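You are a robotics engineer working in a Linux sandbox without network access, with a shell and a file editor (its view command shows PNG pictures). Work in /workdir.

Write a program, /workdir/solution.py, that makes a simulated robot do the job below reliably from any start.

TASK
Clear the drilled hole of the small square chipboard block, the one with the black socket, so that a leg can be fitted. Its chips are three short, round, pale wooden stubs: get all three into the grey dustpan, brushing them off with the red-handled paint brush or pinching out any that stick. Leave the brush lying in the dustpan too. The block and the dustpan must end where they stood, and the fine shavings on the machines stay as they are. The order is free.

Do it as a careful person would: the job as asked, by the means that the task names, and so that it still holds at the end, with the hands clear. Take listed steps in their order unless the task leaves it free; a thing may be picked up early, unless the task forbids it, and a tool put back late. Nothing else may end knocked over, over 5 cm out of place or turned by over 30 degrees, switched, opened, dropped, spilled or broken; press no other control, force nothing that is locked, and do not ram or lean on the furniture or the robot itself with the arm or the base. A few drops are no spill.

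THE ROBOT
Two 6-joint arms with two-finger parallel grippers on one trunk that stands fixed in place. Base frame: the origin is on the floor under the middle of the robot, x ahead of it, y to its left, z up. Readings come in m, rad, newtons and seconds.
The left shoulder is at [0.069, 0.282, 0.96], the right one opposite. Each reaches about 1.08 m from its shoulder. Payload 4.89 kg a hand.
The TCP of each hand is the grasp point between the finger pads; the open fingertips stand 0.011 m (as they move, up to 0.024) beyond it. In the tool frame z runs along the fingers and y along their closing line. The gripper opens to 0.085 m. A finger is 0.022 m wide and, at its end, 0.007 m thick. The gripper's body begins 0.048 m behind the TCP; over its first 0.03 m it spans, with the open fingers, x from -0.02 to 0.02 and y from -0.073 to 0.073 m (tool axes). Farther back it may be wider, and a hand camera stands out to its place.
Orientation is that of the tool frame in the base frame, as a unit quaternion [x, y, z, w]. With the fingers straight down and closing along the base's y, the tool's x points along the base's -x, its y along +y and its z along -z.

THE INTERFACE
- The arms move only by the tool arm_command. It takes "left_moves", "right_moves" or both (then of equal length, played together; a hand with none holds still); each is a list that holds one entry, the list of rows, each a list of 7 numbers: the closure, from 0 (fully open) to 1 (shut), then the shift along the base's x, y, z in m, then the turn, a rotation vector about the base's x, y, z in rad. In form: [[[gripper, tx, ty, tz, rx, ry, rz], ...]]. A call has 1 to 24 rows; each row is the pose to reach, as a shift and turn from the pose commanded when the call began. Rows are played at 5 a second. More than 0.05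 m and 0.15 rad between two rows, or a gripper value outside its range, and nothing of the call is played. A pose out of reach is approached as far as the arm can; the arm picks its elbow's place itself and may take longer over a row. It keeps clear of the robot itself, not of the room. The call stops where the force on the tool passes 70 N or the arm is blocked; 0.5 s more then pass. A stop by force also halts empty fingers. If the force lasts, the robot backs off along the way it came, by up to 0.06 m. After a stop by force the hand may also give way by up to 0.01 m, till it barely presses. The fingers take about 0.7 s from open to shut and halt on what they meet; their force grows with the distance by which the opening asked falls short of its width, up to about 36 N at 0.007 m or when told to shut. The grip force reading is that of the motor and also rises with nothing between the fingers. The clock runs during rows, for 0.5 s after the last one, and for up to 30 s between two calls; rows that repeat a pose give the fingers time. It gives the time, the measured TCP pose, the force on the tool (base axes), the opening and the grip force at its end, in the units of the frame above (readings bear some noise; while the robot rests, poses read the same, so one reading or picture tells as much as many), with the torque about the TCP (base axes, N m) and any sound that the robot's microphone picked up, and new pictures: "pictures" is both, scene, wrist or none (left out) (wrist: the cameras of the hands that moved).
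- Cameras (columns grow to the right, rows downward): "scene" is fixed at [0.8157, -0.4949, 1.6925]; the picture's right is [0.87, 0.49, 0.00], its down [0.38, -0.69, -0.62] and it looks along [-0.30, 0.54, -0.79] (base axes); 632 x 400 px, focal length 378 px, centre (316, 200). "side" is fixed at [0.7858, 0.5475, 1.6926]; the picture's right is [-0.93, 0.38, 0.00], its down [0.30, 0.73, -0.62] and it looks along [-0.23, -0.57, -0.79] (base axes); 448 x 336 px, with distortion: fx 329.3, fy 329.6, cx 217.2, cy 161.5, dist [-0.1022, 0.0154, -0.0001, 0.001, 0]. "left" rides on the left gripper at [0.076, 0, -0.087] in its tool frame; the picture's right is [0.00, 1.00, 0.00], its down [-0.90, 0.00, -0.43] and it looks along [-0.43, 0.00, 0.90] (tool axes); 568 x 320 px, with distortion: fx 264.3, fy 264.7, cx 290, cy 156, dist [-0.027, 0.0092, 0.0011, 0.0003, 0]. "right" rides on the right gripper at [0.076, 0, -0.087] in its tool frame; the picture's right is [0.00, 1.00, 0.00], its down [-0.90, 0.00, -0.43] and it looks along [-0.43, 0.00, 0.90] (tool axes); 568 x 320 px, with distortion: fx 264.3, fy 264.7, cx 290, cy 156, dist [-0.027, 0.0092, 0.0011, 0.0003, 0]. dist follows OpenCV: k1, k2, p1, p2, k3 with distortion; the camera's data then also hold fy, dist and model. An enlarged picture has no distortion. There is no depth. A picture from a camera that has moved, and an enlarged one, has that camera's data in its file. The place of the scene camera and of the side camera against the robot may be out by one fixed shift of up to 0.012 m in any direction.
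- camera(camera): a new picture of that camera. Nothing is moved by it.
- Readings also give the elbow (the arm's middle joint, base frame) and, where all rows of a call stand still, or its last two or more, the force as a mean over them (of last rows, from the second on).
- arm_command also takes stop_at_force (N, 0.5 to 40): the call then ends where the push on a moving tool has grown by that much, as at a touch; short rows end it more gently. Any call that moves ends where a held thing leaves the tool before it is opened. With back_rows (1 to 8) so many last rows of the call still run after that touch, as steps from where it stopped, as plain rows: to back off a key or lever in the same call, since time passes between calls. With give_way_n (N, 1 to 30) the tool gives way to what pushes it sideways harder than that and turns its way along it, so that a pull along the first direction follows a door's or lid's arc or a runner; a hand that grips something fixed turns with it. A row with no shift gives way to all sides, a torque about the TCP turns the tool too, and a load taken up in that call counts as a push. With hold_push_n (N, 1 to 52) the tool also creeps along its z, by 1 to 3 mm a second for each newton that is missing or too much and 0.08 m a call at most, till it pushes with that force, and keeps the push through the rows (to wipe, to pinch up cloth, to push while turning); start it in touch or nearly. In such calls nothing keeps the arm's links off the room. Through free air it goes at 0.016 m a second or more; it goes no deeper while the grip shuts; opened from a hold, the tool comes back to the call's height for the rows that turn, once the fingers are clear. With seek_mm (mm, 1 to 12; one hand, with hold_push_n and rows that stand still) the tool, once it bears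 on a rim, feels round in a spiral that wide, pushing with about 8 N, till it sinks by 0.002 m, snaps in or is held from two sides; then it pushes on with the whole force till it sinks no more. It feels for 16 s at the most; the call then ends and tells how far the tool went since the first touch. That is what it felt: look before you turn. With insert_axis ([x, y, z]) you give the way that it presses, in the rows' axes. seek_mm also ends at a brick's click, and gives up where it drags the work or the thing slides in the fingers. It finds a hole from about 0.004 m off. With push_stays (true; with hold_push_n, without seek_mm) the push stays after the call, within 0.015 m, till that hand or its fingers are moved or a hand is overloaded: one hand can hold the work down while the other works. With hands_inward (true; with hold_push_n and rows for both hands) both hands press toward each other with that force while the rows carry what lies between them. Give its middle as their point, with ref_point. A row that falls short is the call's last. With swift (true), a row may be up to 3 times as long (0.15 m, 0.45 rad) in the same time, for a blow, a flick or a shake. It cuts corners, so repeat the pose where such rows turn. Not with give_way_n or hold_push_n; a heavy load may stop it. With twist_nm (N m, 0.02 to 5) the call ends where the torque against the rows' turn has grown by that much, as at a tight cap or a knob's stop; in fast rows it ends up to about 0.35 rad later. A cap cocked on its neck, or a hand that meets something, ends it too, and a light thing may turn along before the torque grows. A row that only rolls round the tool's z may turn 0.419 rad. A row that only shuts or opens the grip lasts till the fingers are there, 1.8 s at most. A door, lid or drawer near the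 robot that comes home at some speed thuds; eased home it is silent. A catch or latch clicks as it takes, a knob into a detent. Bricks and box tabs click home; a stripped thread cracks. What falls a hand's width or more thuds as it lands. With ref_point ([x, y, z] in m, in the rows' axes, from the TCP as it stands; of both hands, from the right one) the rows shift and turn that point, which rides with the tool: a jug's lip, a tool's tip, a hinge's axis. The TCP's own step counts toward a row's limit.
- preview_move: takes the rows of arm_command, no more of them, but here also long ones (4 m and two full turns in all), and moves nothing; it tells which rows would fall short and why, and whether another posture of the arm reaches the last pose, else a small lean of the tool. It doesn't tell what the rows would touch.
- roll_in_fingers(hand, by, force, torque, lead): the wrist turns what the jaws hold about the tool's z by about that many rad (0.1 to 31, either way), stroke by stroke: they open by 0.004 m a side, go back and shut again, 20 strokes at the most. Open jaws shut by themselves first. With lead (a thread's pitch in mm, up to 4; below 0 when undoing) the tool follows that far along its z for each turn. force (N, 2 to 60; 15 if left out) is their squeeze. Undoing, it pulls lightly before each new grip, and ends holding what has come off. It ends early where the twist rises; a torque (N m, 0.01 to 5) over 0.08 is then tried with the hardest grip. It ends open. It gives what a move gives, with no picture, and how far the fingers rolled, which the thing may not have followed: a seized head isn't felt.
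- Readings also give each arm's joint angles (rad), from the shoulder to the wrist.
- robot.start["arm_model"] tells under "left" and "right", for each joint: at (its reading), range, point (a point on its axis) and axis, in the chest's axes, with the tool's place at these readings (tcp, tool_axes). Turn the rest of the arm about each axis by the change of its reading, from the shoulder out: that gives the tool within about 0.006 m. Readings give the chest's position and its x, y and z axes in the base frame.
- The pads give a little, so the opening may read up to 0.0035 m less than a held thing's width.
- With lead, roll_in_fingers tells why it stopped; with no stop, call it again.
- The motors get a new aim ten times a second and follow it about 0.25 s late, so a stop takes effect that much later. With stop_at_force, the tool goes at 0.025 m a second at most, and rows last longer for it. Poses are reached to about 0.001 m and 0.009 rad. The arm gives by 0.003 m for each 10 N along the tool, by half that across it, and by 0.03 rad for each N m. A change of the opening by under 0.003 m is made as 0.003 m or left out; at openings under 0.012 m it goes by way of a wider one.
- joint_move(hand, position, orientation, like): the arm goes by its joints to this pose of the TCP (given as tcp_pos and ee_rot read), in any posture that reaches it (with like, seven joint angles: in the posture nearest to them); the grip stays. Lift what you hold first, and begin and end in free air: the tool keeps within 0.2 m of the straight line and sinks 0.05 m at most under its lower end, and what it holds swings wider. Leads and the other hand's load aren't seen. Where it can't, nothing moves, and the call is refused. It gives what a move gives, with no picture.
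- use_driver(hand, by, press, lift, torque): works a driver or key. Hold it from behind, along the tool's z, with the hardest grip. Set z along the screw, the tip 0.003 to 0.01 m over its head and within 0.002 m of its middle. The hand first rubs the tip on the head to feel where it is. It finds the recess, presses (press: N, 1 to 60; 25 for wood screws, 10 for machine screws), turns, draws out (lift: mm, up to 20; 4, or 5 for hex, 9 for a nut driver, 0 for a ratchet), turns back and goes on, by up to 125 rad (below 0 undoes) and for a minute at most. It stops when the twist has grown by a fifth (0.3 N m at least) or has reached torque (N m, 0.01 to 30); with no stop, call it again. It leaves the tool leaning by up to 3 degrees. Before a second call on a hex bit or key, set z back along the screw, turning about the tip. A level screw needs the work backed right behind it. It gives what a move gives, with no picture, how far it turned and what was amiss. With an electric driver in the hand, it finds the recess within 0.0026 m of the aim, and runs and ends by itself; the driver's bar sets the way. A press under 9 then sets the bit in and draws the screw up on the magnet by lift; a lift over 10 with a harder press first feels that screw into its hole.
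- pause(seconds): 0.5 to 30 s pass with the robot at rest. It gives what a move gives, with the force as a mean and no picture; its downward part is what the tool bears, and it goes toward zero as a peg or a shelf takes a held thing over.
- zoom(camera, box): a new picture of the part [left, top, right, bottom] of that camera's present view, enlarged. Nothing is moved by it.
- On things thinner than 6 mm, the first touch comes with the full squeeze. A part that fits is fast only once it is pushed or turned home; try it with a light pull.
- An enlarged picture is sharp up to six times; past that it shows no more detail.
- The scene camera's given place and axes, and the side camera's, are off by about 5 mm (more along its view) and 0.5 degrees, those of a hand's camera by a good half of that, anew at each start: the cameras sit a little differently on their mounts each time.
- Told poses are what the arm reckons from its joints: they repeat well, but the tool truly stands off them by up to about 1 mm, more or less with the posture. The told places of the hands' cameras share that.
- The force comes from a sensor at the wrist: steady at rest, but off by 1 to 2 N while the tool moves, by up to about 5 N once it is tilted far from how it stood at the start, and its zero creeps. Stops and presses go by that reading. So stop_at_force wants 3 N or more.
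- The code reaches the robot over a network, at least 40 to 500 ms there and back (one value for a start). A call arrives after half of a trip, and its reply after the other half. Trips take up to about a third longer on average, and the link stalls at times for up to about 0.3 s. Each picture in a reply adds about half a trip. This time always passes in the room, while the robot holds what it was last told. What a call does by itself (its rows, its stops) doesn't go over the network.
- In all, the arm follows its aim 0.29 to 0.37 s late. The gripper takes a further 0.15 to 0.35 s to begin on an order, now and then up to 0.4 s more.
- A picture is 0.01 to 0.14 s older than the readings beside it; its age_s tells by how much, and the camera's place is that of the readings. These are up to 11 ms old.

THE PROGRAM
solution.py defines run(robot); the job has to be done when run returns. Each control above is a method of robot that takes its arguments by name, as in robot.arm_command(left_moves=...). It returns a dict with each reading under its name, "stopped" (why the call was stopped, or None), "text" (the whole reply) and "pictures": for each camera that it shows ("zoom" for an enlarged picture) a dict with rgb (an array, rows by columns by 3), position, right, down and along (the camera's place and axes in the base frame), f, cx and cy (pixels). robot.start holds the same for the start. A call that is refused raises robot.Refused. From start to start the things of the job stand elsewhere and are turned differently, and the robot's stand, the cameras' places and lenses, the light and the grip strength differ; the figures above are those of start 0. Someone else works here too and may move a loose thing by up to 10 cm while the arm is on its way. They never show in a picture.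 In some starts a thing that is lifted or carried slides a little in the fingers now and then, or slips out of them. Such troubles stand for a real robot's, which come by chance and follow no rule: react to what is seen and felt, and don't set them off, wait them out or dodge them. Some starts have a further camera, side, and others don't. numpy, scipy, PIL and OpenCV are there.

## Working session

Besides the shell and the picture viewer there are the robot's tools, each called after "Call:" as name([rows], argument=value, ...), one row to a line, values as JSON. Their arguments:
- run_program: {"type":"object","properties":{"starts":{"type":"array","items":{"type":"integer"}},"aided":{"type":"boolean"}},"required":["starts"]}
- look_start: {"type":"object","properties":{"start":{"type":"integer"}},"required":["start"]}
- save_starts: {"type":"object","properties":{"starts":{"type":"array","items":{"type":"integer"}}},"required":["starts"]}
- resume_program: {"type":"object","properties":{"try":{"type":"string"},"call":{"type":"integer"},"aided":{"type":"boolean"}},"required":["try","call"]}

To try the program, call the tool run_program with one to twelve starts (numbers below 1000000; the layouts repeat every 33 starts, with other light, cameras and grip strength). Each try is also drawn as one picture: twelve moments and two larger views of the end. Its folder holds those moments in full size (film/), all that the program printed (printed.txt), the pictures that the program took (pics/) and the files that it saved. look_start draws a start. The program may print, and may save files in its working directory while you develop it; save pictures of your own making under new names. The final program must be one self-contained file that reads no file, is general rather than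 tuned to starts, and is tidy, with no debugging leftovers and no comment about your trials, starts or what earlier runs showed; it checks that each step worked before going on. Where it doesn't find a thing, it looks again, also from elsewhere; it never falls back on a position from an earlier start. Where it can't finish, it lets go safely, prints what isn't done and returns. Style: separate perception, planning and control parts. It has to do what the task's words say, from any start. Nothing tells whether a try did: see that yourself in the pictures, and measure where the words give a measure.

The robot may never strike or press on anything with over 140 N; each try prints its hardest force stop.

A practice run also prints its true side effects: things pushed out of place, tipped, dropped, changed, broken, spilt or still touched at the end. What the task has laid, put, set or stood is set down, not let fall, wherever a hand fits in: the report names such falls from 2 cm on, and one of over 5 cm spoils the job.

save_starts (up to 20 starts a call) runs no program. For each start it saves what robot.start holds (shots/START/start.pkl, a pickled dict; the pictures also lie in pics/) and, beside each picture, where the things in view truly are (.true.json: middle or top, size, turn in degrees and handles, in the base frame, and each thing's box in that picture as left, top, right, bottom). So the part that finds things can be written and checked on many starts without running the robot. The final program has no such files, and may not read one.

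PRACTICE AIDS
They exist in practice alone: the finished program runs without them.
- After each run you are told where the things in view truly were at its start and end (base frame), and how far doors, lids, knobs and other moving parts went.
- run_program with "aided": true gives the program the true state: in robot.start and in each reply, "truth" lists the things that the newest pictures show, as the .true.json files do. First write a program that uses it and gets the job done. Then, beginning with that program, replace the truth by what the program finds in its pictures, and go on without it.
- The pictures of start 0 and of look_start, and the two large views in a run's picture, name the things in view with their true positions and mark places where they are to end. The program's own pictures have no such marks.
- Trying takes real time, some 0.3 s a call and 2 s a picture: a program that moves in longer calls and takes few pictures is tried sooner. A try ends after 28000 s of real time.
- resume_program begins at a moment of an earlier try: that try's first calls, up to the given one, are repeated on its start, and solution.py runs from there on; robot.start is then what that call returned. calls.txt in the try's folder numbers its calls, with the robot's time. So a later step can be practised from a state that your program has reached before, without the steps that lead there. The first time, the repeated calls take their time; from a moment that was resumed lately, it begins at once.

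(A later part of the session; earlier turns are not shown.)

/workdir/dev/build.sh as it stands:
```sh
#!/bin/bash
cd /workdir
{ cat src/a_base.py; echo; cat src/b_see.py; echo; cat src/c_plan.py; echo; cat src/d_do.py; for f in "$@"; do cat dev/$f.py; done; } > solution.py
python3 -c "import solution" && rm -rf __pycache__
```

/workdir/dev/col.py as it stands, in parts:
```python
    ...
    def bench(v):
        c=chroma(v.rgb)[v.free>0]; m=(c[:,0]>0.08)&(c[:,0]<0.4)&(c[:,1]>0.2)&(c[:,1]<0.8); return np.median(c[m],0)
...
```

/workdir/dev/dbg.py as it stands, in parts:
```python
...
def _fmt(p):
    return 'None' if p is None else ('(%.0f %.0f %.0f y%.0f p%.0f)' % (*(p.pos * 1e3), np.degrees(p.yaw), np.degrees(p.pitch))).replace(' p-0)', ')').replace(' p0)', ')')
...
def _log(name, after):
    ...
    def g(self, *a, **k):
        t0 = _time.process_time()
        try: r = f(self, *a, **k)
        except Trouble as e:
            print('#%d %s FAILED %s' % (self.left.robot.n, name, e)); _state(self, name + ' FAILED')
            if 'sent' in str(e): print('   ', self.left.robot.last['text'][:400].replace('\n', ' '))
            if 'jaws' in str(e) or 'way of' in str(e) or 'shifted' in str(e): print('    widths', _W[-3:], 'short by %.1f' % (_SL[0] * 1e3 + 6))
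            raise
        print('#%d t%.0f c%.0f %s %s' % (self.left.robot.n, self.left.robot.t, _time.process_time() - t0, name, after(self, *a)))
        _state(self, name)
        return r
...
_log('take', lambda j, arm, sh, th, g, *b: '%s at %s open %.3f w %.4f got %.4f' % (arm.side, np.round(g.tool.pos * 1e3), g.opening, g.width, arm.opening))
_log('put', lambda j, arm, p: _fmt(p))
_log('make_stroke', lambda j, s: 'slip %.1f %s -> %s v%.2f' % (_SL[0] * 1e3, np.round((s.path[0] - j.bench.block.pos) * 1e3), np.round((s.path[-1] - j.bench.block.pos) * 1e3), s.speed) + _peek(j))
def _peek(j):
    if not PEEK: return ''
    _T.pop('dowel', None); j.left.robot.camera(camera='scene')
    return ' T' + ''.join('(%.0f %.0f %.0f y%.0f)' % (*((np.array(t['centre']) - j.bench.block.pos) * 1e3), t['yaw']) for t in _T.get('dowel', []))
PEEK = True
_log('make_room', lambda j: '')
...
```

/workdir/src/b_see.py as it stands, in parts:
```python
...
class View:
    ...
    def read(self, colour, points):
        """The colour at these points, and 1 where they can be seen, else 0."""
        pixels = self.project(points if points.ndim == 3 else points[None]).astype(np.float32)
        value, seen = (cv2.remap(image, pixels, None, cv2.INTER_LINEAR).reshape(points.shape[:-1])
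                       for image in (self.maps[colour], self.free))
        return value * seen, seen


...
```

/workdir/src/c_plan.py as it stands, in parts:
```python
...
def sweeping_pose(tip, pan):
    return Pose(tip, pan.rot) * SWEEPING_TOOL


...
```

```bash
cd /workdir; cat src/b_see.py
```

```text
# --------------------------------------------------------------------------------------------
# Perception
# --------------------------------------------------------------------------------------------

Match = namedtuple('Match', 'score pose')


def best_match(matches):
    return max(matches, key=lambda match: match.score)


def ramp(value, low, high):
    return np.clip((value - low) / (high - low), 0, 1)


def colour_maps(rgb):
    """How much each pixel is (+1) or is not (-1) of each colour, judged against the bench's wood."""
    log = np.log(cv2.GaussianBlur(rgb.astype(np.float32), (0, 0), 0.7) + 4)
    red, yellow, light = log[..., 0] - log[..., 1], log[..., 1] - log[..., 2], log[..., 1]
    wood = (0.08 < red) & (red < 0.35) & (0.2 < yellow) & (yellow < 0.55) & (light > 4)
    level = [np.median(c[wood]) for c in (red, yellow, light)] if wood.sum() > 3000 else (0.19, 0.36, 4.7)
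    red, yellow, light = red - level[0], yellow - level[1], np.exp(light - level[2])
    maps = {
        'wood': ramp(yellow, -0.22, -0.1) * ramp(red, 0.3, 0.2),
        'grey': ramp(yellow, -0.08, -0.24) * ramp(abs(red + 0.17), 0.24, 0.14),
        'black': ramp(light, 0.62, 0.22) * ramp(yellow, 0.2, -0.05) * ramp(abs(red + 0.15), 0.45, 0.3),
        'brown': ramp(yellow, 0.08, 0.26) * ramp(red, 0.4, 0.3),
        'red': ramp(red, 0.2, 0.6) * ramp(yellow - red, 0.3, -0.1),
        'blue': ramp(red, -0.25, -0.5) * ramp(yellow, -0.3, -0.5),
        'green': ramp(red, -0.3, -0.5) * ramp(yellow, -0.35, -0.2),
        'orange': ramp(yellow, 0.4, 0.9) * ramp(red, 0.25, 0.4) * ramp(yellow - red, -0.1, 0.3),
        'peach': ramp(red - 0.33 * yellow, 0.02, 0.045) * ramp(red, 0.4, 0.25) * ramp(light, 0.25, 0.6),
    }
    return {name: (2 * value - 1).astype(np.float32) for name, value in maps.items()}


class View:
    """A hand camera's picture with its geometry; `free` marks the pixels that the hand leaves clear."""

    def __init__(self, picture, tool, opening, mount):
        self.rgb = picture['rgb']
        axes = np.array([picture['right'], picture['down'], picture['along']])
        self.told = Pose(np.array(picture['position'], float), Rotation.from_matrix(axes.T))
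        self.focal = np.array([picture['f'], picture.get('fy', picture['f'])])
        self.centre = np.array([picture['cx'], picture['cy']]) - 0.5
        self.lens = np.array(picture.get('dist', np.zeros(5)), float)
        self.set_mount(mount)
        self.maps = colour_maps(self.rgb)
        self.free = np.ones(self.rgb.shape[:2], np.float32)
        inner, tip = opening / 2, fingertip_reach(opening)
        for side in (-1, 1):
            finger = lattice((-0.014, 0.014), (inner - 0.003, inner + 0.017), (tip + 0.003, tip - 0.04))
            knuckle = np.vstack([lattice((-0.02, 0.02), (inner - 0.012, inner + 0.028), (tip - 0.033, -0.06)),
                                 lattice((-0.02, 0.02), [0.078], [-0.06])])
            for part in (finger, knuckle):
                self.fill(self.free, tool.at(part * (1, side, 1)), 0)

    def set_mount(self, mount):
        """Correct the told place of the camera by a shift and a turn in its own axes."""
        self.pos = self.told.at(mount[:3])
        self.axes = (self.told.rot * Rotation.from_rotvec(mount[3:])).as_matrix()

    def fill(self, image, points, value):
        cv2.fillConvexPoly(image, cv2.convexHull(np.rint(self.project(points)).astype(np.int32)), value)

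    def without(self, colour, points):
        """A copy of this view with a colour blotted out within the outline of these points."""
        other = copy.copy(self)
        other.maps = {**self.maps, colour: self.maps[colour].copy()}
        self.fill(other.maps[colour], points, -1)
        return other

    def project(self, points):
        seen = (points - self.pos) @ self.axes
        x, y = np.moveaxis(seen[..., :2] / np.maximum(seen[..., 2:], 1e-3), -1, 0)
        k1, k2, p1, p2, k3 = self.lens
        r2 = np.minimum(x * x + y * y, 3)
        gain = 1 + r2 * (k1 + r2 * (k2 + r2 * k3))
        bent = np.stack([x * gain + 2 * p1 * x * y + p2 * (r2 + 2 * x * x),
                         y * gain + 2 * p2 * x * y + p1 * (r2 + 2 * y * y)], -1)
        return np.clip(bent * self.focal + self.centre, -1e4, 1e4)

    def on_level(self, pixels, z):
        """Where the rays through these pixels meet the level z."""
        flat = (np.asarray(pixels, float) - self.centre) / self.focal
        flat = cv2.undistortPoints(flat.reshape(-1, 1, 2), np.eye(3), self.lens)[:, 0]
        rays = np.c_[flat, np.ones(len(flat))] @ self.axes.T
        return self.pos + rays * ((z - self.pos[2]) / rays[:, 2])[:, None]

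    def read(self, colour, points):
        """The colour at these points, and 1 where they can be seen, else 0."""
        pixels = self.project(points if points.ndim == 3 else points[None]).astype(np.float32)
        value, seen = (cv2.remap(image, pixels, None, cv2.INTER_LINEAR).reshape(points.shape[:-1])
                       for image in (self.maps[colour], self.free))
        return value * seen, seen


def blend(readings):
    """The mean of the views' readings at each point over those that show it; 0 where none does."""
    values, seen = np.sum(list(readings), axis=0)
    return values / np.maximum(seen, 1)


def level_grid(centre, reach, step, z):
    """A square of points on the level z, as rows (x) by columns (y)."""
    offsets = np.arange(-round(reach / step), round(reach / step) + 1) * step
    return lattice(centre[0] + offsets, centre[1] + offsets, [z]).reshape(len(offsets), -1, 3)


class Shape:
    """What a thing looks like: level patches that are (weight > 0) or are not (< 0) of a colour."""

    def __init__(self, step, least_score, patches):
        self.step, self.least_score = step, least_score
        self.size = max(np.hypot(*points[:, :2].T).max() for _, _, points in patches)
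        total = sum(abs(weight) for _, weight, _ in patches)
        layers = {}
        for colour, weight, points in patches:
            weights = np.full(len(points), weight / total / len(points))
            layers.setdefault((colour, points[0, 2]), []).append(np.c_[points, weights])
        self.layers = {key: np.vstack(parts) for key, parts in layers.items()}

    def placed(self, points, pose, view):
        return pose.at(points)

    def score(self, views, pose):
        """How well the views show the thing at this pose, from -1 to 1."""
        return sum(layer[:, 3] @ blend(view.read(colour, self.placed(layer[:, :3], pose, view)) for view in views)
                   for (colour, _), layer in self.layers.items())

    def shown(self, view, pose):
        """Whether what this view can show of the thing is at this pose."""
        visible = sum(np.abs(layer[:, 3]) @ view.read(colour, self.placed(layer[:, :3], pose, view))[1]
                      for (colour, _), layer in self.layers.items())
        return self.score([view], pose) >= 0.35 * visible

    def search(self, views, centre, reach, yaws, allowed=None):
        """The best pose on a coarse grid about the centre, on the centre's level."""
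        rim = int(self.size / self.step) + 2
        grid = level_grid(centre, reach + rim * self.step, self.step, centre[2])
        images = {(colour, z): blend(view.read(colour, grid + z * UP) for view in views) for colour, z in self.layers}
        places = grid[rim:-rim, rim:-rim].reshape(-1, 3)
        barred = 0 if allowed is None else 2 * ~allowed(places)
        best = (-np.inf, None)
        for yaw in yaws:
            scores = -barred
            for key, layer in self.layers.items():
                template = np.zeros((2 * rim + 1, 2 * rim + 1), np.float32)
                cells = np.rint(Rotation.from_euler('z', yaw).apply(layer[:, :3])[:, :2] / self.step).astype(int)
                np.add.at(template, tuple(cells.T + rim), layer[:, 3])
                scores = scores + cv2.matchTemplate(images[key], template, cv2.TM_CCORR).ravel()
            if scores.max() > best[0]:
                best = (scores.max(), Pose.level(places[scores.argmax()], yaw))
        return best[1]

    def refine(self, views, pose, freedom=3):
        """Climb to the best (score, pose) over x, y, yaw and, with more freedom, z and pitch."""
        start = np.array([*pose.pos[:2], pose.yaw, pose.pos[2], pose.pitch])
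        scale = self.step * np.array([1, 1, 1 / self.size, 1, 1 / self.size])

        def moved(steps):
            x, y, yaw, z, pitch = start + scale * np.pad(steps, (0, 5 - freedom))
            return Pose.level((x, y, z), yaw, pitch)

        steps = np.zeros(freedom)
        for _ in range(2):
            simplex = steps + np.vstack([np.zeros(freedom), np.eye(freedom)])
            result = minimize(lambda s: -self.score(views, moved(s)), steps, method='Nelder-Mead',
                              options={'initial_simplex': simplex, 'xatol': 0.05, 'fatol': 1e-3})
            steps = result.x
        return Match(-result.fun, moved(steps))

    def match(self, views, centre, reach, yaws, allowed=None):
        """The best (score, pose) about the centre; a pose where the thing is not allowed scores less."""
        score, pose = self.refine(views, self.search(views, centre, reach, yaws, allowed), 3 if len(yaws) > 1 else 2)
        return Match(score - (0.2 if allowed and not allowed(pose.pos[None])[0] else 0), pose)

    def find(self, views, centre, reach, yaws):
        """The thing's pose on the centre's level, or None."""
        score, pose = self.match(views, centre, reach, yaws)
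        return pose if score > self.least_score else None


class Rod(Shape):
    """A round thing, which shows the same outline to every view."""

    def placed(self, points, pose, view):
        across = np.cross(pose.axis, pose.pos - view.pos)
        return pose.pos + points[:, :2] @ np.array([pose.axis, across / np.linalg.norm(across)])


class Plinth(Shape):
    """A low box, whose outline runs along the foot of a side that faces the view and along its top elsewhere."""

    def placed(self, points, pose, view):
        side = points[:, 1]
        facing = (np.abs(side) > 0.08) & ((pose.local(view.pos)[1] - side) * side > 0)
        return pose.at(points - np.outer(points[:, 2] * facing, UP))


def patch(x, y, z, step=0.002, mirrored=False):
    points = lattice(spread(*x, step), spread(*y, step), [z])
    return np.vstack([points, points * (1, -1, 1)]) if mirrored else points


def ring(inner, outer, z):
    points = patch((-outer, outer), (-outer, outer), z, 0.0015)
    radius = np.hypot(points[:, 0], points[:, 1])
    return points[(inner <= radius) & (radius <= outer)]


def border(half, inner, outer, z):
    """The band between two offsets of a rectangle's outline."""
    points = patch((-half[0] - outer, half[0] + outer), (-half[1] - outer, half[1] + outer), z)
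    return points[(np.abs(points[:, :2]) - half).max(axis=1) >= inner]


def brush_band(x, inner, outer, z=0.65 * BRUSH_THICK):
    """The band between two offsets of the brush's outline."""
    points = patch(x, (-0.04, 0.04), z)
    offset = np.abs(points[:, 1]) - brush_half_width(points[:, 0])
    offset = np.maximum(offset, np.abs(points[:, 0]) - BRUSH_HALF)
    return points[(inner <= offset) & (offset <= outer)]


BLOCK = Shape(0.003, 0.45, [
    ('black', 1, ring(0, SOCKET_RADIUS, SOCKET_TOP)),
    ('brown', -1, ring(0, SOCKET_RADIUS, SOCKET_TOP)),
    ('brown', 2, ring(SOCKET_RADIUS, 0.04, SOCKET_TOP)),
    ('brown', 3, border(BLOCK_HALF, -0.01, 0, BLOCK_TOP)),
    ('brown', 1, border(BLOCK_HALF, -0.01, 0, 0)),
    ('brown', -3, border(BLOCK_HALF, 0, 0.01, BLOCK_TOP)),
    ('wood', 2, border(BLOCK_HALF, 0, 0.01, BLOCK_TOP)),
])
PAN = Shape(0.004, 0.55, [
    ('black', 3, patch((PAN_LIP, PAN_STRIP), (-0.118, 0.118), 0.003, 0.004)),
    ('black', -1, patch((PAN_LIP - 0.016, PAN_LIP), (-0.118, 0.118), 0.003, 0.004)),
    ('black', -1, patch((PAN_STRIP, PAN_STRIP + 0.016), (-0.09, 0.09), 0.003, 0.004)),
    ('grey', 1, patch((PAN_STRIP, 0), (-0.11, 0.11), 0.003, 0.008)),
    ('grey', 1, patch((0.06, PAN_END), (-PAN_HANDLE_HALF, PAN_HANDLE_HALF), PAN_HANDLE_Z, 0.003)),
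    ('grey', -1, patch((0.08, PAN_END), (PAN_HANDLE_HALF, 0.022), PAN_HANDLE_Z, 0.003, mirrored=True)),
])
BRUSH = Shape(0.003, 0.55, [
    ('red', 3, brush_band((-BRUSH_HALF, 0), -1, 0)),
    ('red', -2, brush_band((-BRUSH_HALF - 0.008, BRUSH_FERRULE), 0, 0.008)),
    ('red', 1, brush_band((0, BRUSH_FERRULE), -1, -0.004, BRUSH_THICK)),
    ('red', -1, brush_band((BRUSH_FERRULE, 2 * BRUSH_FERRULE), -1, -0.004, BRUSH_THICK)),
    ('black', 1, brush_band((BRUSH_BRISTLES, BRUSH_HALF), -1, 0)),
    ('black', -0.5, brush_band((BRUSH_BRISTLES, BRUSH_HALF + 0.008), 0, 0.008)),
])
STUB = Rod(0.002, 0.4, [
    ('peach', 4, patch((-STUB_HALF, STUB_HALF), (-STUB_RADIUS, STUB_RADIUS), 0)),
    ('peach', -3, patch((-STUB_HALF, STUB_HALF), (STUB_RADIUS, 0.011), 0, mirrored=True)),
    ('peach', -0.5, patch((STUB_HALF, 0.026), (-STUB_RADIUS, STUB_RADIUS), 0)),
    ('peach', -0.5, patch((-0.026, -STUB_HALF), (-STUB_RADIUS, STUB_RADIUS), 0)),
])
# A machine's frame lies under its base's front edge: at the middle, for the borer at the corner.
PRESS = Plinth(0.005, 0.45, [
    ('blue', 3, patch((0, 0.1), (-0.08, 0.08), 0.03, 0.005)),
    ('blue', -1, patch((-0.03, 0), (-0.08, 0.08), 0.015, 0.005)),
    ('wood', -1.5, patch((0.01, 0.14), (0.08, 0.099), 0.03, 0.004, mirrored=True)),
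    ('wood', 1.5, patch((0.01, 0.14), (0.099, 0.118), 0.03, 0.004, mirrored=True)),
])
SANDER = Shape(0.005, 0.55, [
    ('orange', 2, patch((0, 0.04), (-0.15, 0.15), 0.02, 0.005)),
    ('orange', 1, patch((0, 0.04), (-0.15, 0.15), 0, 0.005)),
    ('wood', 2, patch((-0.03, 0), (-0.15, 0.15), 0, 0.005)),
    ('wood', 1, patch((0, 0.04), (0.155, 0.175), 0.01, 0.005, mirrored=True)),
])
BORER = Shape(0.004, 0.45, [
    ('green', 2, patch((0, 0.2), (0, 0.02), 0.02, 0.004)),
    ('wood', 2, patch((0, 0.2), (-0.02, 0), 0.01, 0.004)),
    ('green', 1, patch((0, 0.016), (0, 0.1), 0.02, 0.004)),
    ('wood', 1, patch((-0.02, 0), (0, 0.1), 0.01, 0.004)),
])
BENCH_EDGE = Shape(0.004, 0.6, [
    ('wood', 1, patch((0, 0.03), (-0.06, 0.06), 0, 0.004)),
    ('wood', -1, patch((-0.03, 0), (-0.06, 0.06), 0, 0.004)),
])


SPOT_TRUST = 40
ANY_YAW = np.radians(np.arange(0, 360, 6))
HALF_TURN = np.radians(np.arange(0, 180, 10))
NEARLY_SQUARE = np.radians(np.arange(-9, 10, 3))


def find_block_at_any_level(view):
    """The block's rough pose from one view, its distance judged by its size."""
    found = best_match(BLOCK.match([view], view.on_level([view.centre], z)[0], 0.35, HALF_TURN)
                       for z in view.pos[2] - np.arange(0.2, 0.6, 0.025))
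    return found.pose if found.score > BLOCK.least_score else None


def find_brush(views, bench, centre, reach):
    """The brush's pose: flat on what lies under it, unless the views agree that it is propped up."""
    found = best_match(BRUSH.match(views, np.r_[centre[:2], bench.level + z], reach, ANY_YAW) for z in (0, 0.025))
    place = np.r_[found.pose.pos[:2], bench.level]
    place[2] += PAN_FLOOR * (bench.support(place[None])[0] == PAN_FLOOR)
    found = BRUSH.refine(views, Pose.level(place, found.pose.yaw))
    if len(views) > 1:
        score, pose = best_match(BRUSH.refine(views, found.pose.shifted(z * UP), 5) for z in (0, 0.025))
        if score > found.score + 0.03 and (pose.pos[2] > place[2] + 0.01 or abs(pose.pitch) > 0.14):
            found = Match(score, pose)
    return found.pose if found.score > BRUSH.least_score else None


def find_stubs(views, bench, centre, reach):
    """The stubs' poses, the clearest first; each one found is blotted out of the views."""
    stubs = []
    for _ in range(STUB_COUNT):
        found = best_match(STUB.match(views, np.r_[centre[:2], bench.level + height + STUB_RADIUS], reach, HALF_TURN,
                                      lambda places, height=height: bench.support(places) == height)
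                           for height in (0, PAN_FLOOR, BLOCK_TOP, SOCKET_TOP))
        if sum(view.read('peach', found.pose.pos[None])[1][0] for view in views) > 1.5:
            for pitch in (0, -0.5, 0.5, -1.1, 1.1):
                score, pose = STUB.refine(views, Pose.level(found.pose.pos, found.pose.yaw, pitch), 5)
                if score - 0.08 > found.score and pose.pos[2] - STUB_HALF * abs(np.sin(pose.pitch)) > bench.level:
                    found = Match(score - 0.08, pose)
        if found.score < STUB.least_score:
            break
        stubs.append(found.pose)
        outline = found.pose.at(lattice((-STUB_HALF, STUB_HALF), (-STUB_RADIUS, STUB_RADIUS), (-0.003, 0.003)))
        views = [view.without('peach', outline) for view in views]
    return stubs


def find_block(views, bench):
    """The block's pose: the known one, unless the views clearly show it elsewhere."""
    found = BLOCK.match(views, bench.block.pos, 0.12, HALF_TURN)
    moved = found.score > max(BLOCK.least_score, BLOCK.score(views, bench.block) + 0.08)
    return found.pose if moved else bench.block


def find_machine(shape, boxes, views, bench, centre):
    """The solids of a machine that stands square to the bench's edge; none if the views do not show it."""
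    pose = shape.find(views, centre, 0.4, [bench.edge.yaw])
    return [Solid(pose, *box) for box in boxes] if pose else []


def matching_spots(views, centre, reach, z, allowed):
    """Spots of wood grain on the level z that two views share, as (view, view, z, pixel, pixel)."""
    step, size, slack = 0.001, 12, 12
    wide = size + slack
    grid = level_grid(centre, reach + wide * step, step, z)
    flats = []
    for view in views:
        pixels = view.project(grid).astype(np.float32)
        light = np.log(cv2.remap(view.rgb.mean(axis=2).astype(np.float32), pixels, None, cv2.INTER_LINEAR) + 5)
        texture = cv2.GaussianBlur(light, (0, 0), 1) - cv2.GaussianBlur(light, (0, 0), 4)
        wood = (view.read('wood', grid)[0] > 0).astype(np.float32)
        flats.append((texture, cv2.blur(wood, (2 * size + 1,) * 2) > 0.97, pixels))
    spots, cells = [], range(wide, len(grid) - wide, size)
    for (a, b), i, j in itertools.product(itertools.combinations(range(len(views)), 2), cells, cells):
        if not (flats[a][1][i, j] and flats[b][1][i, j] and allowed(grid[i, j])):
            continue
        fit = cv2.matchTemplate(flats[b][0][i - wide:i + wide + 1, j - wide:j + wide + 1],
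                                flats[a][0][i - size:i + size + 1, j - size:j + size + 1], cv2.TM_CCOEFF_NORMED)
        u, v = np.unravel_index(fit.argmax(), fit.shape)
        if fit[u, v] < 0.65 or min(u, v) == 0 or max(u, v) == 2 * slack:
            continue
        before, after = fit[[u - 1, u], [v, v - 1]], fit[[u + 1, u], [v, v + 1]]
        bend = 2 * fit[u, v] - before - after
        if bend.min() > 0.03:
            shift = (np.array([u, v]) - slack + (after - before) / (2 * bend)) * step
            spots.append((a, b, z, *flats[a][2][i, j], *views[b].project(grid[i, j] + np.r_[shift, 0])))
    return spots


def fit_mount(views, spots, known_level):
    """The camera's error on its mount, and that of the levels, under which the views agree on the spots."""
    if len(spots) < 12:
        return np.zeros(6), 0.
    spots = np.array(spots)
    pairs = {(a, b): spots[(spots[:, 0] == a) & (spots[:, 1] == b)] for a, b in spots[:, :2].astype(int)}
    likely = np.array([0.002, 0.002, 0.003, 0.004, 0.004, 0.004, 0 if known_level else 0.02])

    def gaps(guess):
        error = guess * likely
        for view in views:
            view.set_mount(error[:6])
        return np.vstack([views[b].project(views[a].on_level(own[:, 3:5], own[:, 2] + error[6])) - own[:, 5:]
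                          for (a, b), own in pairs.items()])

    guess = np.zeros(7)
    for tolerance in (8, 4, 2, 1, 1):
        weights = 1 / (1 + (gaps(guess) ** 2).sum(axis=1, keepdims=True) / tolerance ** 2)
        weights *= np.sqrt(SPOT_TRUST / (weights ** 2).sum())
        guess = least_squares(lambda g, weights=weights: np.r_[(weights * gaps(g)).ravel(), g], guess).x
    gaps(guess)
    return (guess * likely)[:6], (guess * likely)[6]


def calibrate(views, bench, centre, known_level=True):
    """Fit the camera's mount to the grain of the bench and of the block's top in these views."""
    def off_block(point):
        return np.abs(bench.block.local(point)[:2]).max()

    spots = matching_spots(views, centre, 0.22, bench.level, lambda point: off_block(point) > 0.085)
    spots += matching_spots(views, bench.block.pos, 0.05, bench.level + BLOCK_TOP, lambda point: off_block(point) < 0.05)
    return fit_mount(views, spots, known_level)
```

```bash
cd /workdir; python3 - <<'E'
import re
s=open('dev/dbg.py').read()
s=s.replace("_log('put', lambda j, arm, p: _fmt(p))","_log('put', lambda j, arm, p: _fmt(p[-1]))")
a=s.index("_log('make_stroke'"); b=s.index("def _peek")
s=s[:a]+"_log('tip_error', lambda j, spot: 'err %.1f' % ((j.left.pose.pos[2] - sweeping_pose(spot, j.bench.pan).pos[2]) * 1e3) + _peek(j))\n_log('sweep', lambda j: '')\n"+s[b:]
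s=s.replace("'jaws' in str(e) or 'way of' in str(e) or 'shifted' in str(e)","'grip' in str(e) or 'shifted' in str(e)")
s=s.replace("PEEK = True","PEEK = False")
open('dev/dbg.py','w').write(s)
E
dev/build.sh dbg; cat dev/lg.sh; ls runs | tail -3
```

```text
#!/bin/bash
# compact log: lg.sh run
grep -v -e '^   shown' -e '^Setback' -e ' pinch $' -e survey /workdir/runs/$1/log.txt | sed -e 's/ block (.*//' -e 's/; the commanded pose.*//' -e 's/ t0)/)/g' -e 's/stopped in //' -e 's/ c[0-9]* / /' -e 's/ open 0.* got/ got/' | cut -c1-${2:-200}
026_start6
026_start7
026_start9
```

Call:
run_program(starts=[24,4,6,0], aided=true)

```text
start 24: the program ran to its end; ended at 276 s after 127 calls; force stops 0; side effects: none; picture: runs/027_start24/film.png
truly, at the start (base frame, m): wooden dowel middle [0.72, 0.316, 0.939], turned -90.0 degrees; dustpan top [0.67, 0.006, 0.905], turned -90.0 degrees; wooden dowel middle [0.72, 0.276, 0.923], turned -90.0 degrees; wooden dowel middle [0.68, 0.316, 0.923], turned -90.0 degrees; oil brush middle [0.68, -0.219, 0.908], turned -17.0 degrees; dustpan middle [0.67, 0.044, 0.932], turned -90.0 degrees; pine filler strip middle [0.615, -0.404, 0.909], turned -93.0 degrees; leg socket middle [0.72, 0.316, 0.925], slid to 0.0 (shut 0.0, open 0.012); leg block middle [0.72, 0.316, 0.909], turned -90.0 degrees; arbor press ram middle [0.93, -0.1, 1.102], slid to -0.0 (shut 0.0, open 0.068); arbor press lever middle [0.911, -0.154, 1.315], turned to -0.0 degrees (shut 0.0, open 70.0)
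truly, at the end (base frame, m): wooden dowel middle [0.642, 0.012, 0.909], turned -179.0 degrees; dustpan top [0.669, 0.006, 0.905], turned -90.0 degrees; wooden dowel middle [0.747, -0.018, 0.909], turned 47.0 degrees; wooden dowel middle [0.708, 0.011, 0.909], turned 5.0 degrees; oil brush middle [0.663, -0.041, 0.913], turned -37.0 degrees; pine filler strip middle [0.615, -0.404, 0.909], turned -93.0 degrees; leg socket middle [0.72, 0.316, 0.925], slid to 0.0 (shut 0.0, open 0.012); leg block middle [0.72, 0.316, 0.909], turned -90.0 degrees
truly, parts that move: leg socket slides from 0 (shut) to 12 (open) mm: 0 at the start, 0 to 0 on the way, 0 at the end; arbor press ram slides from 0 (shut) to 68 (open) mm: -0 at the start, -0 to -0 on the way, -0 at the end; arbor press lever turns from 0 (shut) to 70 (open) degrees: -0 at the start, -0 to -0 on the way, -0 at the end; hinge borer switch turns from 0 (shut) to 50 (open) degrees: -0 at the start, -0 to -0 on the way, -0 at the end; hinge borer lever turns from 0 (shut) to 45 (open) degrees: -0 at the start, -0 to -0 on the way, -0 at the end; cup bit turns from 0 (shut) to 360 (open) degrees: 0 at the start, 0 to 0 on the way, 0 at the end; hinge borer head slides from 0 (shut) to 75 (open) mm: -0 at the start, -0 to -0 on the way, -0 at the end; sanding disc turns from 0 (shut) to 360 (open) degrees: 0 at the start, 0 to 0 on the way, 0 at the end
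The stubs and the brush lie in the dustpan.

start 4: the program ran to its end; ended at 399 s after 149 calls; force stops 0; side effects: none; picture: runs/027_start4/film.png
truly, at the start (base frame, m): wooden dowel middle [0.77, 0.226, 0.939], turned -90.0 degrees; dustpan top [0.72, -0.084, 0.905], turned -90.0 degrees; wooden dowel middle [0.77, 0.186, 0.923], turned -90.0 degrees; wooden dowel middle [0.73, 0.226, 0.923], turned -90.0 degrees; oil brush middle [0.869, -0.316, 0.908], turned 176.0 degrees; leg socket middle [0.77, 0.226, 0.925], slid to 0.0 (shut 0.0, open 0.012); leg block middle [0.77, 0.226, 0.909], turned -90.0 degrees; dustpan middle [0.72, -0.046, 0.932], turned -90.0 degrees
truly, at the end (base frame, m): wooden dowel middle [0.661, -0.022, 0.908], turned 39.0 degrees; dustpan top [0.719, -0.085, 0.905], turned -90.0 degrees; wooden dowel middle [0.671, -0.084, 0.909], turned 91.0 degrees; wooden dowel middle [0.705, -0.033, 0.908], turned 81.0 degrees; oil brush middle [0.718, -0.111, 0.912], turned -139.0 degrees; pine filler strip middle [0.665, -0.494, 0.909], turned -93.0 degrees
truly, parts that move: leg socket slides from 0 (shut) to 12 (open) mm: 0 at the start, 0 to 0 on the way, 0 at the end; hinge borer switch turns from 0 (shut) to 50 (open) degrees: -0 at the start, -0 to -0 on the way, -0 at the end; arbor press ram slides from 0 (shut) to 68 (open) mm: -0 at the start, -0 to -0 on the way, -0 at the end; cup bit turns from 0 (shut) to 360 (open) degrees: 0 at the start, 0 to 0 on the way, 0 at the end; sanding disc turns from 0 (shut) to 360 (open) degrees: 0 at the start, 0 to 0 on the way, 0 at the end; arbor press lever turns from 0 (shut) to 70 (open) degrees: -0 at the start, -0 to -0 on the way, -0 at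 the end; disc sander switch turns from 0 (shut) to 50 (open) degrees: -0 at the start, -0 to -0 on the way, -0 at the end
Setback: the thing is not where it was seen.
The stubs and the brush lie in the dustpan.

start 6: the program ran to its end; ended at 292 s after 128 calls; force stops 0; side effects: none; picture: runs/027_start6/film.png
truly, at the start (base frame, m): wooden dowel middle [0.72, 0.389, 0.939], turned -90.0 degrees; dustpan top [0.67, 0.079, 0.905], turned -90.0 degrees; wooden dowel middle [0.72, 0.349, 0.923], turned -90.0 degrees; wooden dowel middle [0.68, 0.389, 0.923], turned -90.0 degrees; oil brush middle [0.838, -0.126, 0.908], turned -179.0 degrees; leg socket middle [0.72, 0.389, 0.925], slid to 0.0 (shut 0.0, open 0.012); leg block middle [0.72, 0.389, 0.909], turned -90.0 degrees; dustpan middle [0.67, 0.117, 0.932], turned -90.0 degrees; hinge borer lever middle [0.842, 0.663, 1.445], turned to -0.0 degrees (shut 0.0, open 45.0); hinge borer switch middle [0.932, 0.55, 0.994], turned to -0.0 degrees (shut 0.0, open 50.0)
truly, at the end (base frame, m): wooden dowel middle [0.591, 0.099, 0.908], turned 90.0 degrees; dustpan top [0.67, 0.079, 0.905], turned -90.0 degrees; wooden dowel middle [0.755, 0.055, 0.909], turned 44.0 degrees; wooden dowel middle [0.647, 0.082, 0.909], turned -178.0 degrees; oil brush middle [0.675, 0.053, 0.912], turned -136.0 degrees; leg socket middle [0.72, 0.389, 0.925], slid to 0.0 (shut 0.0, open 0.012); leg block middle [0.72, 0.389, 0.909], turned -90.0 degrees; pine filler strip middle [0.615, -0.331, 0.909], turned -93.0 degrees
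truly, parts that move: leg socket slides from 0 (shut) to 12 (open) mm: 0 at the start, 0 to 0 on the way, 0 at the end; hinge borer lever turns from 0 (shut) to 45 (open) degrees: -0 at the start, -0 to -0 on the way, -0 at the end; hinge borer switch turns from 0 (shut) to 50 (open) degrees: -0 at the start, -0 to -0 on the way, -0 at the end; hinge borer head slides from 0 (shut) to 75 (open) mm: -0 at the start, -0 to -0 on the way, -0 at the end; arbor press ram slides from 0 (shut) to 68 (open) mm: -0 at the start, -0 to -0 on the way, -0 at the end; sanding disc turns from 0 (shut) to 360 (open) degrees: 0 at the start, 0 to 0 on the way, 0 at the end; arbor press lever turns from 0 (shut) to 70 (open) degrees: -0 at the start, -0 to -0 on the way, -0 at the end; disc sander switch turns from 0 (shut) to 50 (open) degrees: -0 at the start, -0 to -0 on the way, -0 at the end
The stubs and the brush lie in the dustpan.

start 0: the program ran to its end; ended at 333 s after 130 calls; force stops 0; side effects: none; picture: runs/027_start0/film.png
truly, at the start (base frame, m): wooden dowel middle [0.72, 0.314, 0.939], turned -90.0 degrees; dustpan top [0.67, 0.004, 0.905], turned -90.0 degrees; wooden dowel middle [0.72, 0.274, 0.923], turned -90.0 degrees; wooden dowel middle [0.68, 0.314, 0.923], turned -90.0 degrees; oil brush middle [0.677, -0.247, 0.908], turned 3.0 degrees; leg socket middle [0.72, 0.314, 0.925], slid to 0.0 (shut 0.0, open 0.012); leg block middle [0.72, 0.314, 0.909], turned -90.0 degrees; dustpan middle [0.67, 0.042, 0.932], turned -90.0 degrees
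truly, at the end (base frame, m): wooden dowel middle [0.628, 0.023, 0.908], turned 91.0 degrees; dustpan top [0.668, 0.005, 0.905], turned -90.0 degrees; wooden dowel middle [0.719, 0.038, 0.908], turned 91.0 degrees; wooden dowel middle [0.689, 0.004, 0.909], turned 1.0 degrees; oil brush middle [0.663, -0.042, 0.913], turned -36.0 degrees; pine filler strip middle [0.615, -0.406, 0.909], turned -93.0 degrees; leg socket middle [0.72, 0.314, 0.925], slid to 0.0 (shut 0.0, open 0.012); leg block middle [0.72, 0.314, 0.909], turned -90.0 degrees
truly, parts that move: leg socket slides from 0 (shut) to 12 (open) mm: 0 at the start, 0 to 0 on the way, 0 at the end; hinge borer lever turns from 0 (shut) to 45 (open) degrees: -0 at the start, -0 to -0 on the way, -0 at the end; hinge borer switch turns from 0 (shut) to 50 (open) degrees: -0 at the start, -0 to -0 on the way, -0 at the end; hinge borer head slides from 0 (shut) to 75 (open) mm: -0 at the start, -0 to -0 on the way, -0 at the end; cup bit turns from 0 (shut) to 360 (open) degrees: 0 at the start, 0 to 0 on the way, 0 at the end; sanding disc turns from 0 (shut) to 360 (open) degrees: 0 at the start, 0 to 0 on the way, 0 at the end; arbor press lever turns from 0 (shut) to 70 (open) degrees: -0 at the start, -0 to -0 on the way, -0 at the end; arbor press ram slides from 0 (shut) to 68 (open) mm: -0 at the start, -0 to -0 on the way, -0 at the end
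The stubs and the brush lie in the dustpan.
```

```bash
cd /workdir; for s in 24 4 6 0; do echo == $s; dev/lg.sh 027_start$s 230; done
```

```text
== 24
#28 t52 take right at [-35.   0.  26.] got 0.0240
#32 t58 put (644 1 960 y-45 p180)
#42 t76 inspect pan (670 45 900 y90) T(670 44 932 y-90) brush (670 -24 905 y-43) T(671 -25 913 y-44 t2)
      (720 318 939 y90)(678 316 923 y90)(720 276 923 y92) T(720 316 939 y-90)(720 276 923 y-90)(680 316 923 y-90)
#47 t91 take left at [72.  0. 45.] got 0.0216
#61 t122 inspect pan (690 77 900 y-90) T(690 78 932 y90) brush (694 146 905 y134) T(696 147 913 y134 t2)
      (720 318 939 y91)(679 318 923 y90)(720 278 923 y90) T(720 316 939 y-90)(720 276 923 y-90)(680 316 923 y-90)
#66 t136 take left at [29. -0. 25.] got 0.0513
#68 t142 tip_error err -2.8
#70 t147 tip_error err -2.9
#75 t161 put (682 183 960 y-40 p-160)
#75 t161 sweep 
#84 t174 inspect pan (690 77 900 y-90) T(690 78 932 y90) brush (703 164 905 y139) T(704 165 913 y139 t4)
      (719 276 923 y91)(719 109 910 y2)(651 110 910 y4) T(720 111 909 y2 t45)(720 276 923 y-90)(653 112 909 y-176 t90)
#93 t195 take left at [ 0.  0. 20.] got 0.0097
#97 t202 put (615 143 960 y-135 p180)
#107 t219 inspect pan (690 77 900 y-90) T(690 78 932 y90) brush (703 164 905 y139) T(704 165 913 y139 t4)
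      (616 144 910 y44)(718 109 910 y3)(651 111 910 y4) T(720 111 909 y2 t45)(618 144 909 y-135)(653 112 909 y-176 t90)
#112 t236 take left at [72.  0. 45.] got 0.0216
#126 t268 inspect pan (668 45 900 y90) T(669 44 932 y-90) brush (663 -40 905 y-36) T(663 -41 913 y-37 t4)
      (642 13 910 y-0)(748 -16 910 y47)(708 12 910 y4) T(642 12 909 y-179 t45)(747 -18 909 y47)(708 11 909 y5 t90)
The stubs and the brush lie in the dustpan.
== 4
#26 take FAILED the thing is not where it was seen
#47 t111 inspect pan (719 -45 900 y90) T(720 -46 932 y-90) brush (869 -317 900 y176) T(869 -316 908 y176)
      (769 227 939 y90)(729 226 923 y90)(769 184 923 y90) T(770 226 939 y-90)(770 186 923 y-90)(730 226 923 y-90)
#51 t125 take right at [-22.   0.  26.] got 0.0216
#55 t134 put (734 -100 962 y45 p135)
#64 t154 inspect pan (719 -45 900 y90) T(720 -46 932 y-90) brush (716 -115 905 y-136) T(716 -116 913 y-135 t4)
      (770 226 939 y91)(729 226 923 y90)(769 184 923 y91) T(770 226 939 y-90)(770 186 923 y-90)(730 226 923 y-90)
#69 t171 take left at [72.  0. 45.] got 0.0216
#83 t206 inspect pan (702 -10 900 y-91) T(703 -8 932 y90) brush (714 60 905 y38) T(715 60 913 y39 t4)
      (770 227 939 y90)(770 185 923 y90)(728 225 927 y93 p-7) T(770 226 939 y-90)(770 186 923 y-90)(730 226 923 y-90)
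#88 t226 take left at [29. -0. 25.] got 0.0512
#90 t232 tip_error err -0.8
#92 t238 tip_error err -1.5
#97 t255 put (724 74 961 y-141 p-160)
#97 t255 sweep 
#107 t276 inspect pan (702 -10 900 y-91) T(703 -8 932 y90) brush (702 56 905 y39) T(703 56 912 y40 t3)
      (770 185 923 y90)(713 -23 910 y80)(760 -32 910 y35) T(760 -34 908 y-142 t135)(770 186 923 y-90)(715 -23 908 y-99)
#116 t302 take left at [ 0.  0. 20.] got 0.0095
#120 t311 put (752 25 961 y-91 p180)
#129 t331 inspect pan (702 -10 900 y-91) T(703 -8 932 y90) brush (702 56 905 y39) T(703 56 912 y40 t3)
      (751 26 910 y89)(713 -23 910 y80)(759 -33 910 y35) T(760 -34 908 y-142 t135)(753 27 909 y-91)(715 -23 908 y-99)
#134 t350 take left at [72.  0. 45.] got 0.0216
#148 t389 inspect pan (717 -46 900 y90) T(719 -47 932 y-90) brush (717 -110 905 y-140) T(718 -111 912 y-139 t3)
      (670 -84 910 y91)(660 -22 910 y38)(705 -33 910 y82) T(661 -22 908 y39 t135)(671 -84 909 y91)(705 -33 908 y81)
The stubs and the brush lie in the dustpan.
== 6
#29 t62 take left at [79.  0. 25.] got 0.0504
#33 t70 put (613 -5 960 y-135 p-165)
#43 t86 inspect pan (670 119 900 y90) T(670 117 932 y-90) brush (669 49 905 y-135) T(669 50 913 y-135 t4)
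      (720 387 939 y90)(680 387 923 y90)(719 346 923 y90) T(720 389 939 y-90)(720 349 923 y-90)(680 389 923 y-90)
#48 t101 take left at [72.  0. 45.] got 0.0216
#62 t131 inspect pan (653 154 900 y-90) T(654 157 932 y90) brush (619 199 905 y42) T(619 198 912 y42)
      (719 387 939 y89)(719 346 923 y90)(680 387 923 y89) T(720 389 939 y-90)(720 349 923 y-90)(680 389 923 y-90)
#67 t148 take left at [29. -0. 25.] got 0.0508
#69 t154 tip_error err -2.6
#71 t159 tip_error err -3.4
#76 t176 put (675 239 960 y-140 p-160)
#76 t176 sweep 
#86 t193 inspect pan (653 154 900 y-90) T(654 157 932 y90) brush (652 219 905 y40) T(653 220 912 y40 t3)
      (723 175 910 y87)(719 347 923 y90)(676 191 910 y2) T(725 175 908 y-92 t90)(720 349 923 y-90)(676 192 909 y1 t180)
#95 t215 take left at [ 0.  0. 20.] got 0.0096
#99 t222 put (578 219 960 y45 p180)
#108 t234 inspect pan (653 154 900 y-90) T(654 157 932 y90) brush (652 219 905 y40) T(653 220 912 y41 t3)
      (580 219 910 y45)(723 175 910 y87)(676 191 910 y2) T(725 175 908 y-92 t90)(579 220 909 y-135)(676 192 909 y1 t180)
#113 t251 take left at [72.  0. 45.] got 0.0216
#127 t284 inspect pan (669 119 900 y90) T(670 117 932 y-90) brush (675 53 905 y-136) T(675 53 912 y-136 t3)
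      (753 54 910 y45)(647 80 910 y2)(592 97 910 y90) T(591 99 908 y90 t90)(755 55 909 y44)(647 82 909 y-178 t180)
The stubs and the brush lie in the dustpan.
== 0
#28 t65 take right at [-35.   0.  26.] got 0.0240
#34 t76 put (644 -1 962 y-45 p180)
#44 t96 inspect pan (671 44 901 y90) T(670 42 932 y-90) brush (671 -25 906 y-45) T(670 -26 913 y-45 t2)
      (721 315 940 y91)(720 274 924 y91)(680 316 924 y90) T(720 314 939 y-90)(720 274 923 y-90)(680 314 923 y-90)
#49 t113 take left at [72.  0. 45.] got 0.0221
#63 t149 inspect pan (700 78 901 y-88) T(699 78 932 y92) brush (703 146 906 y136) T(702 146 913 y136 t2)
      (721 316 940 y90)(720 274 924 y91)(680 315 924 y90) T(720 314 939 y-90)(720 274 923 y-90)(680 314 923 y-90)
#68 t166 take left at [29. -0. 25.] got 0.0511
#70 t172 tip_error err -4.4
#72 t178 tip_error err -6.4
#79 t197 put (688 184 962 y-38 p-160)
#79 t197 sweep 
#88 t214 inspect pan (699 78 901 y-87) T(699 78 932 y92) brush (709 167 906 y142) T(708 167 914 y142 t4)
      (740 101 911 y91)(721 275 924 y90)(678 118 911 y2) T(740 101 908 y-90 t90)(720 274 923 y-90)(678 118 909 y-178 t135)
#97 t240 take left at [ 0.  0. 20.] got 0.0096
#101 t249 put (649 80 962 y-87 p180)
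#110 t267 inspect pan (699 78 901 y-88) T(699 78 932 y92) brush (709 167 906 y142) T(708 167 914 y142 t4)
      (648 82 911 y92)(740 101 911 y92)(678 118 911 y2) T(740 101 908 y-90 t90)(649 82 908 y-88)(678 118 909 y-178 t135)
#115 t286 take left at [72.  0. 45.] got 0.0216
#129 t324 inspect pan (668 45 901 y90) T(668 43 932 y-90) brush (664 -41 906 y-35) T(663 -42 913 y-36 t4)
      (690 4 911 y0)(628 24 911 y92)(719 39 911 y91) T(628 23 908 y91 t90)(719 38 908 y91)(689 4 909 y1 t135)
The stubs and the brush lie in the dustpan.
```

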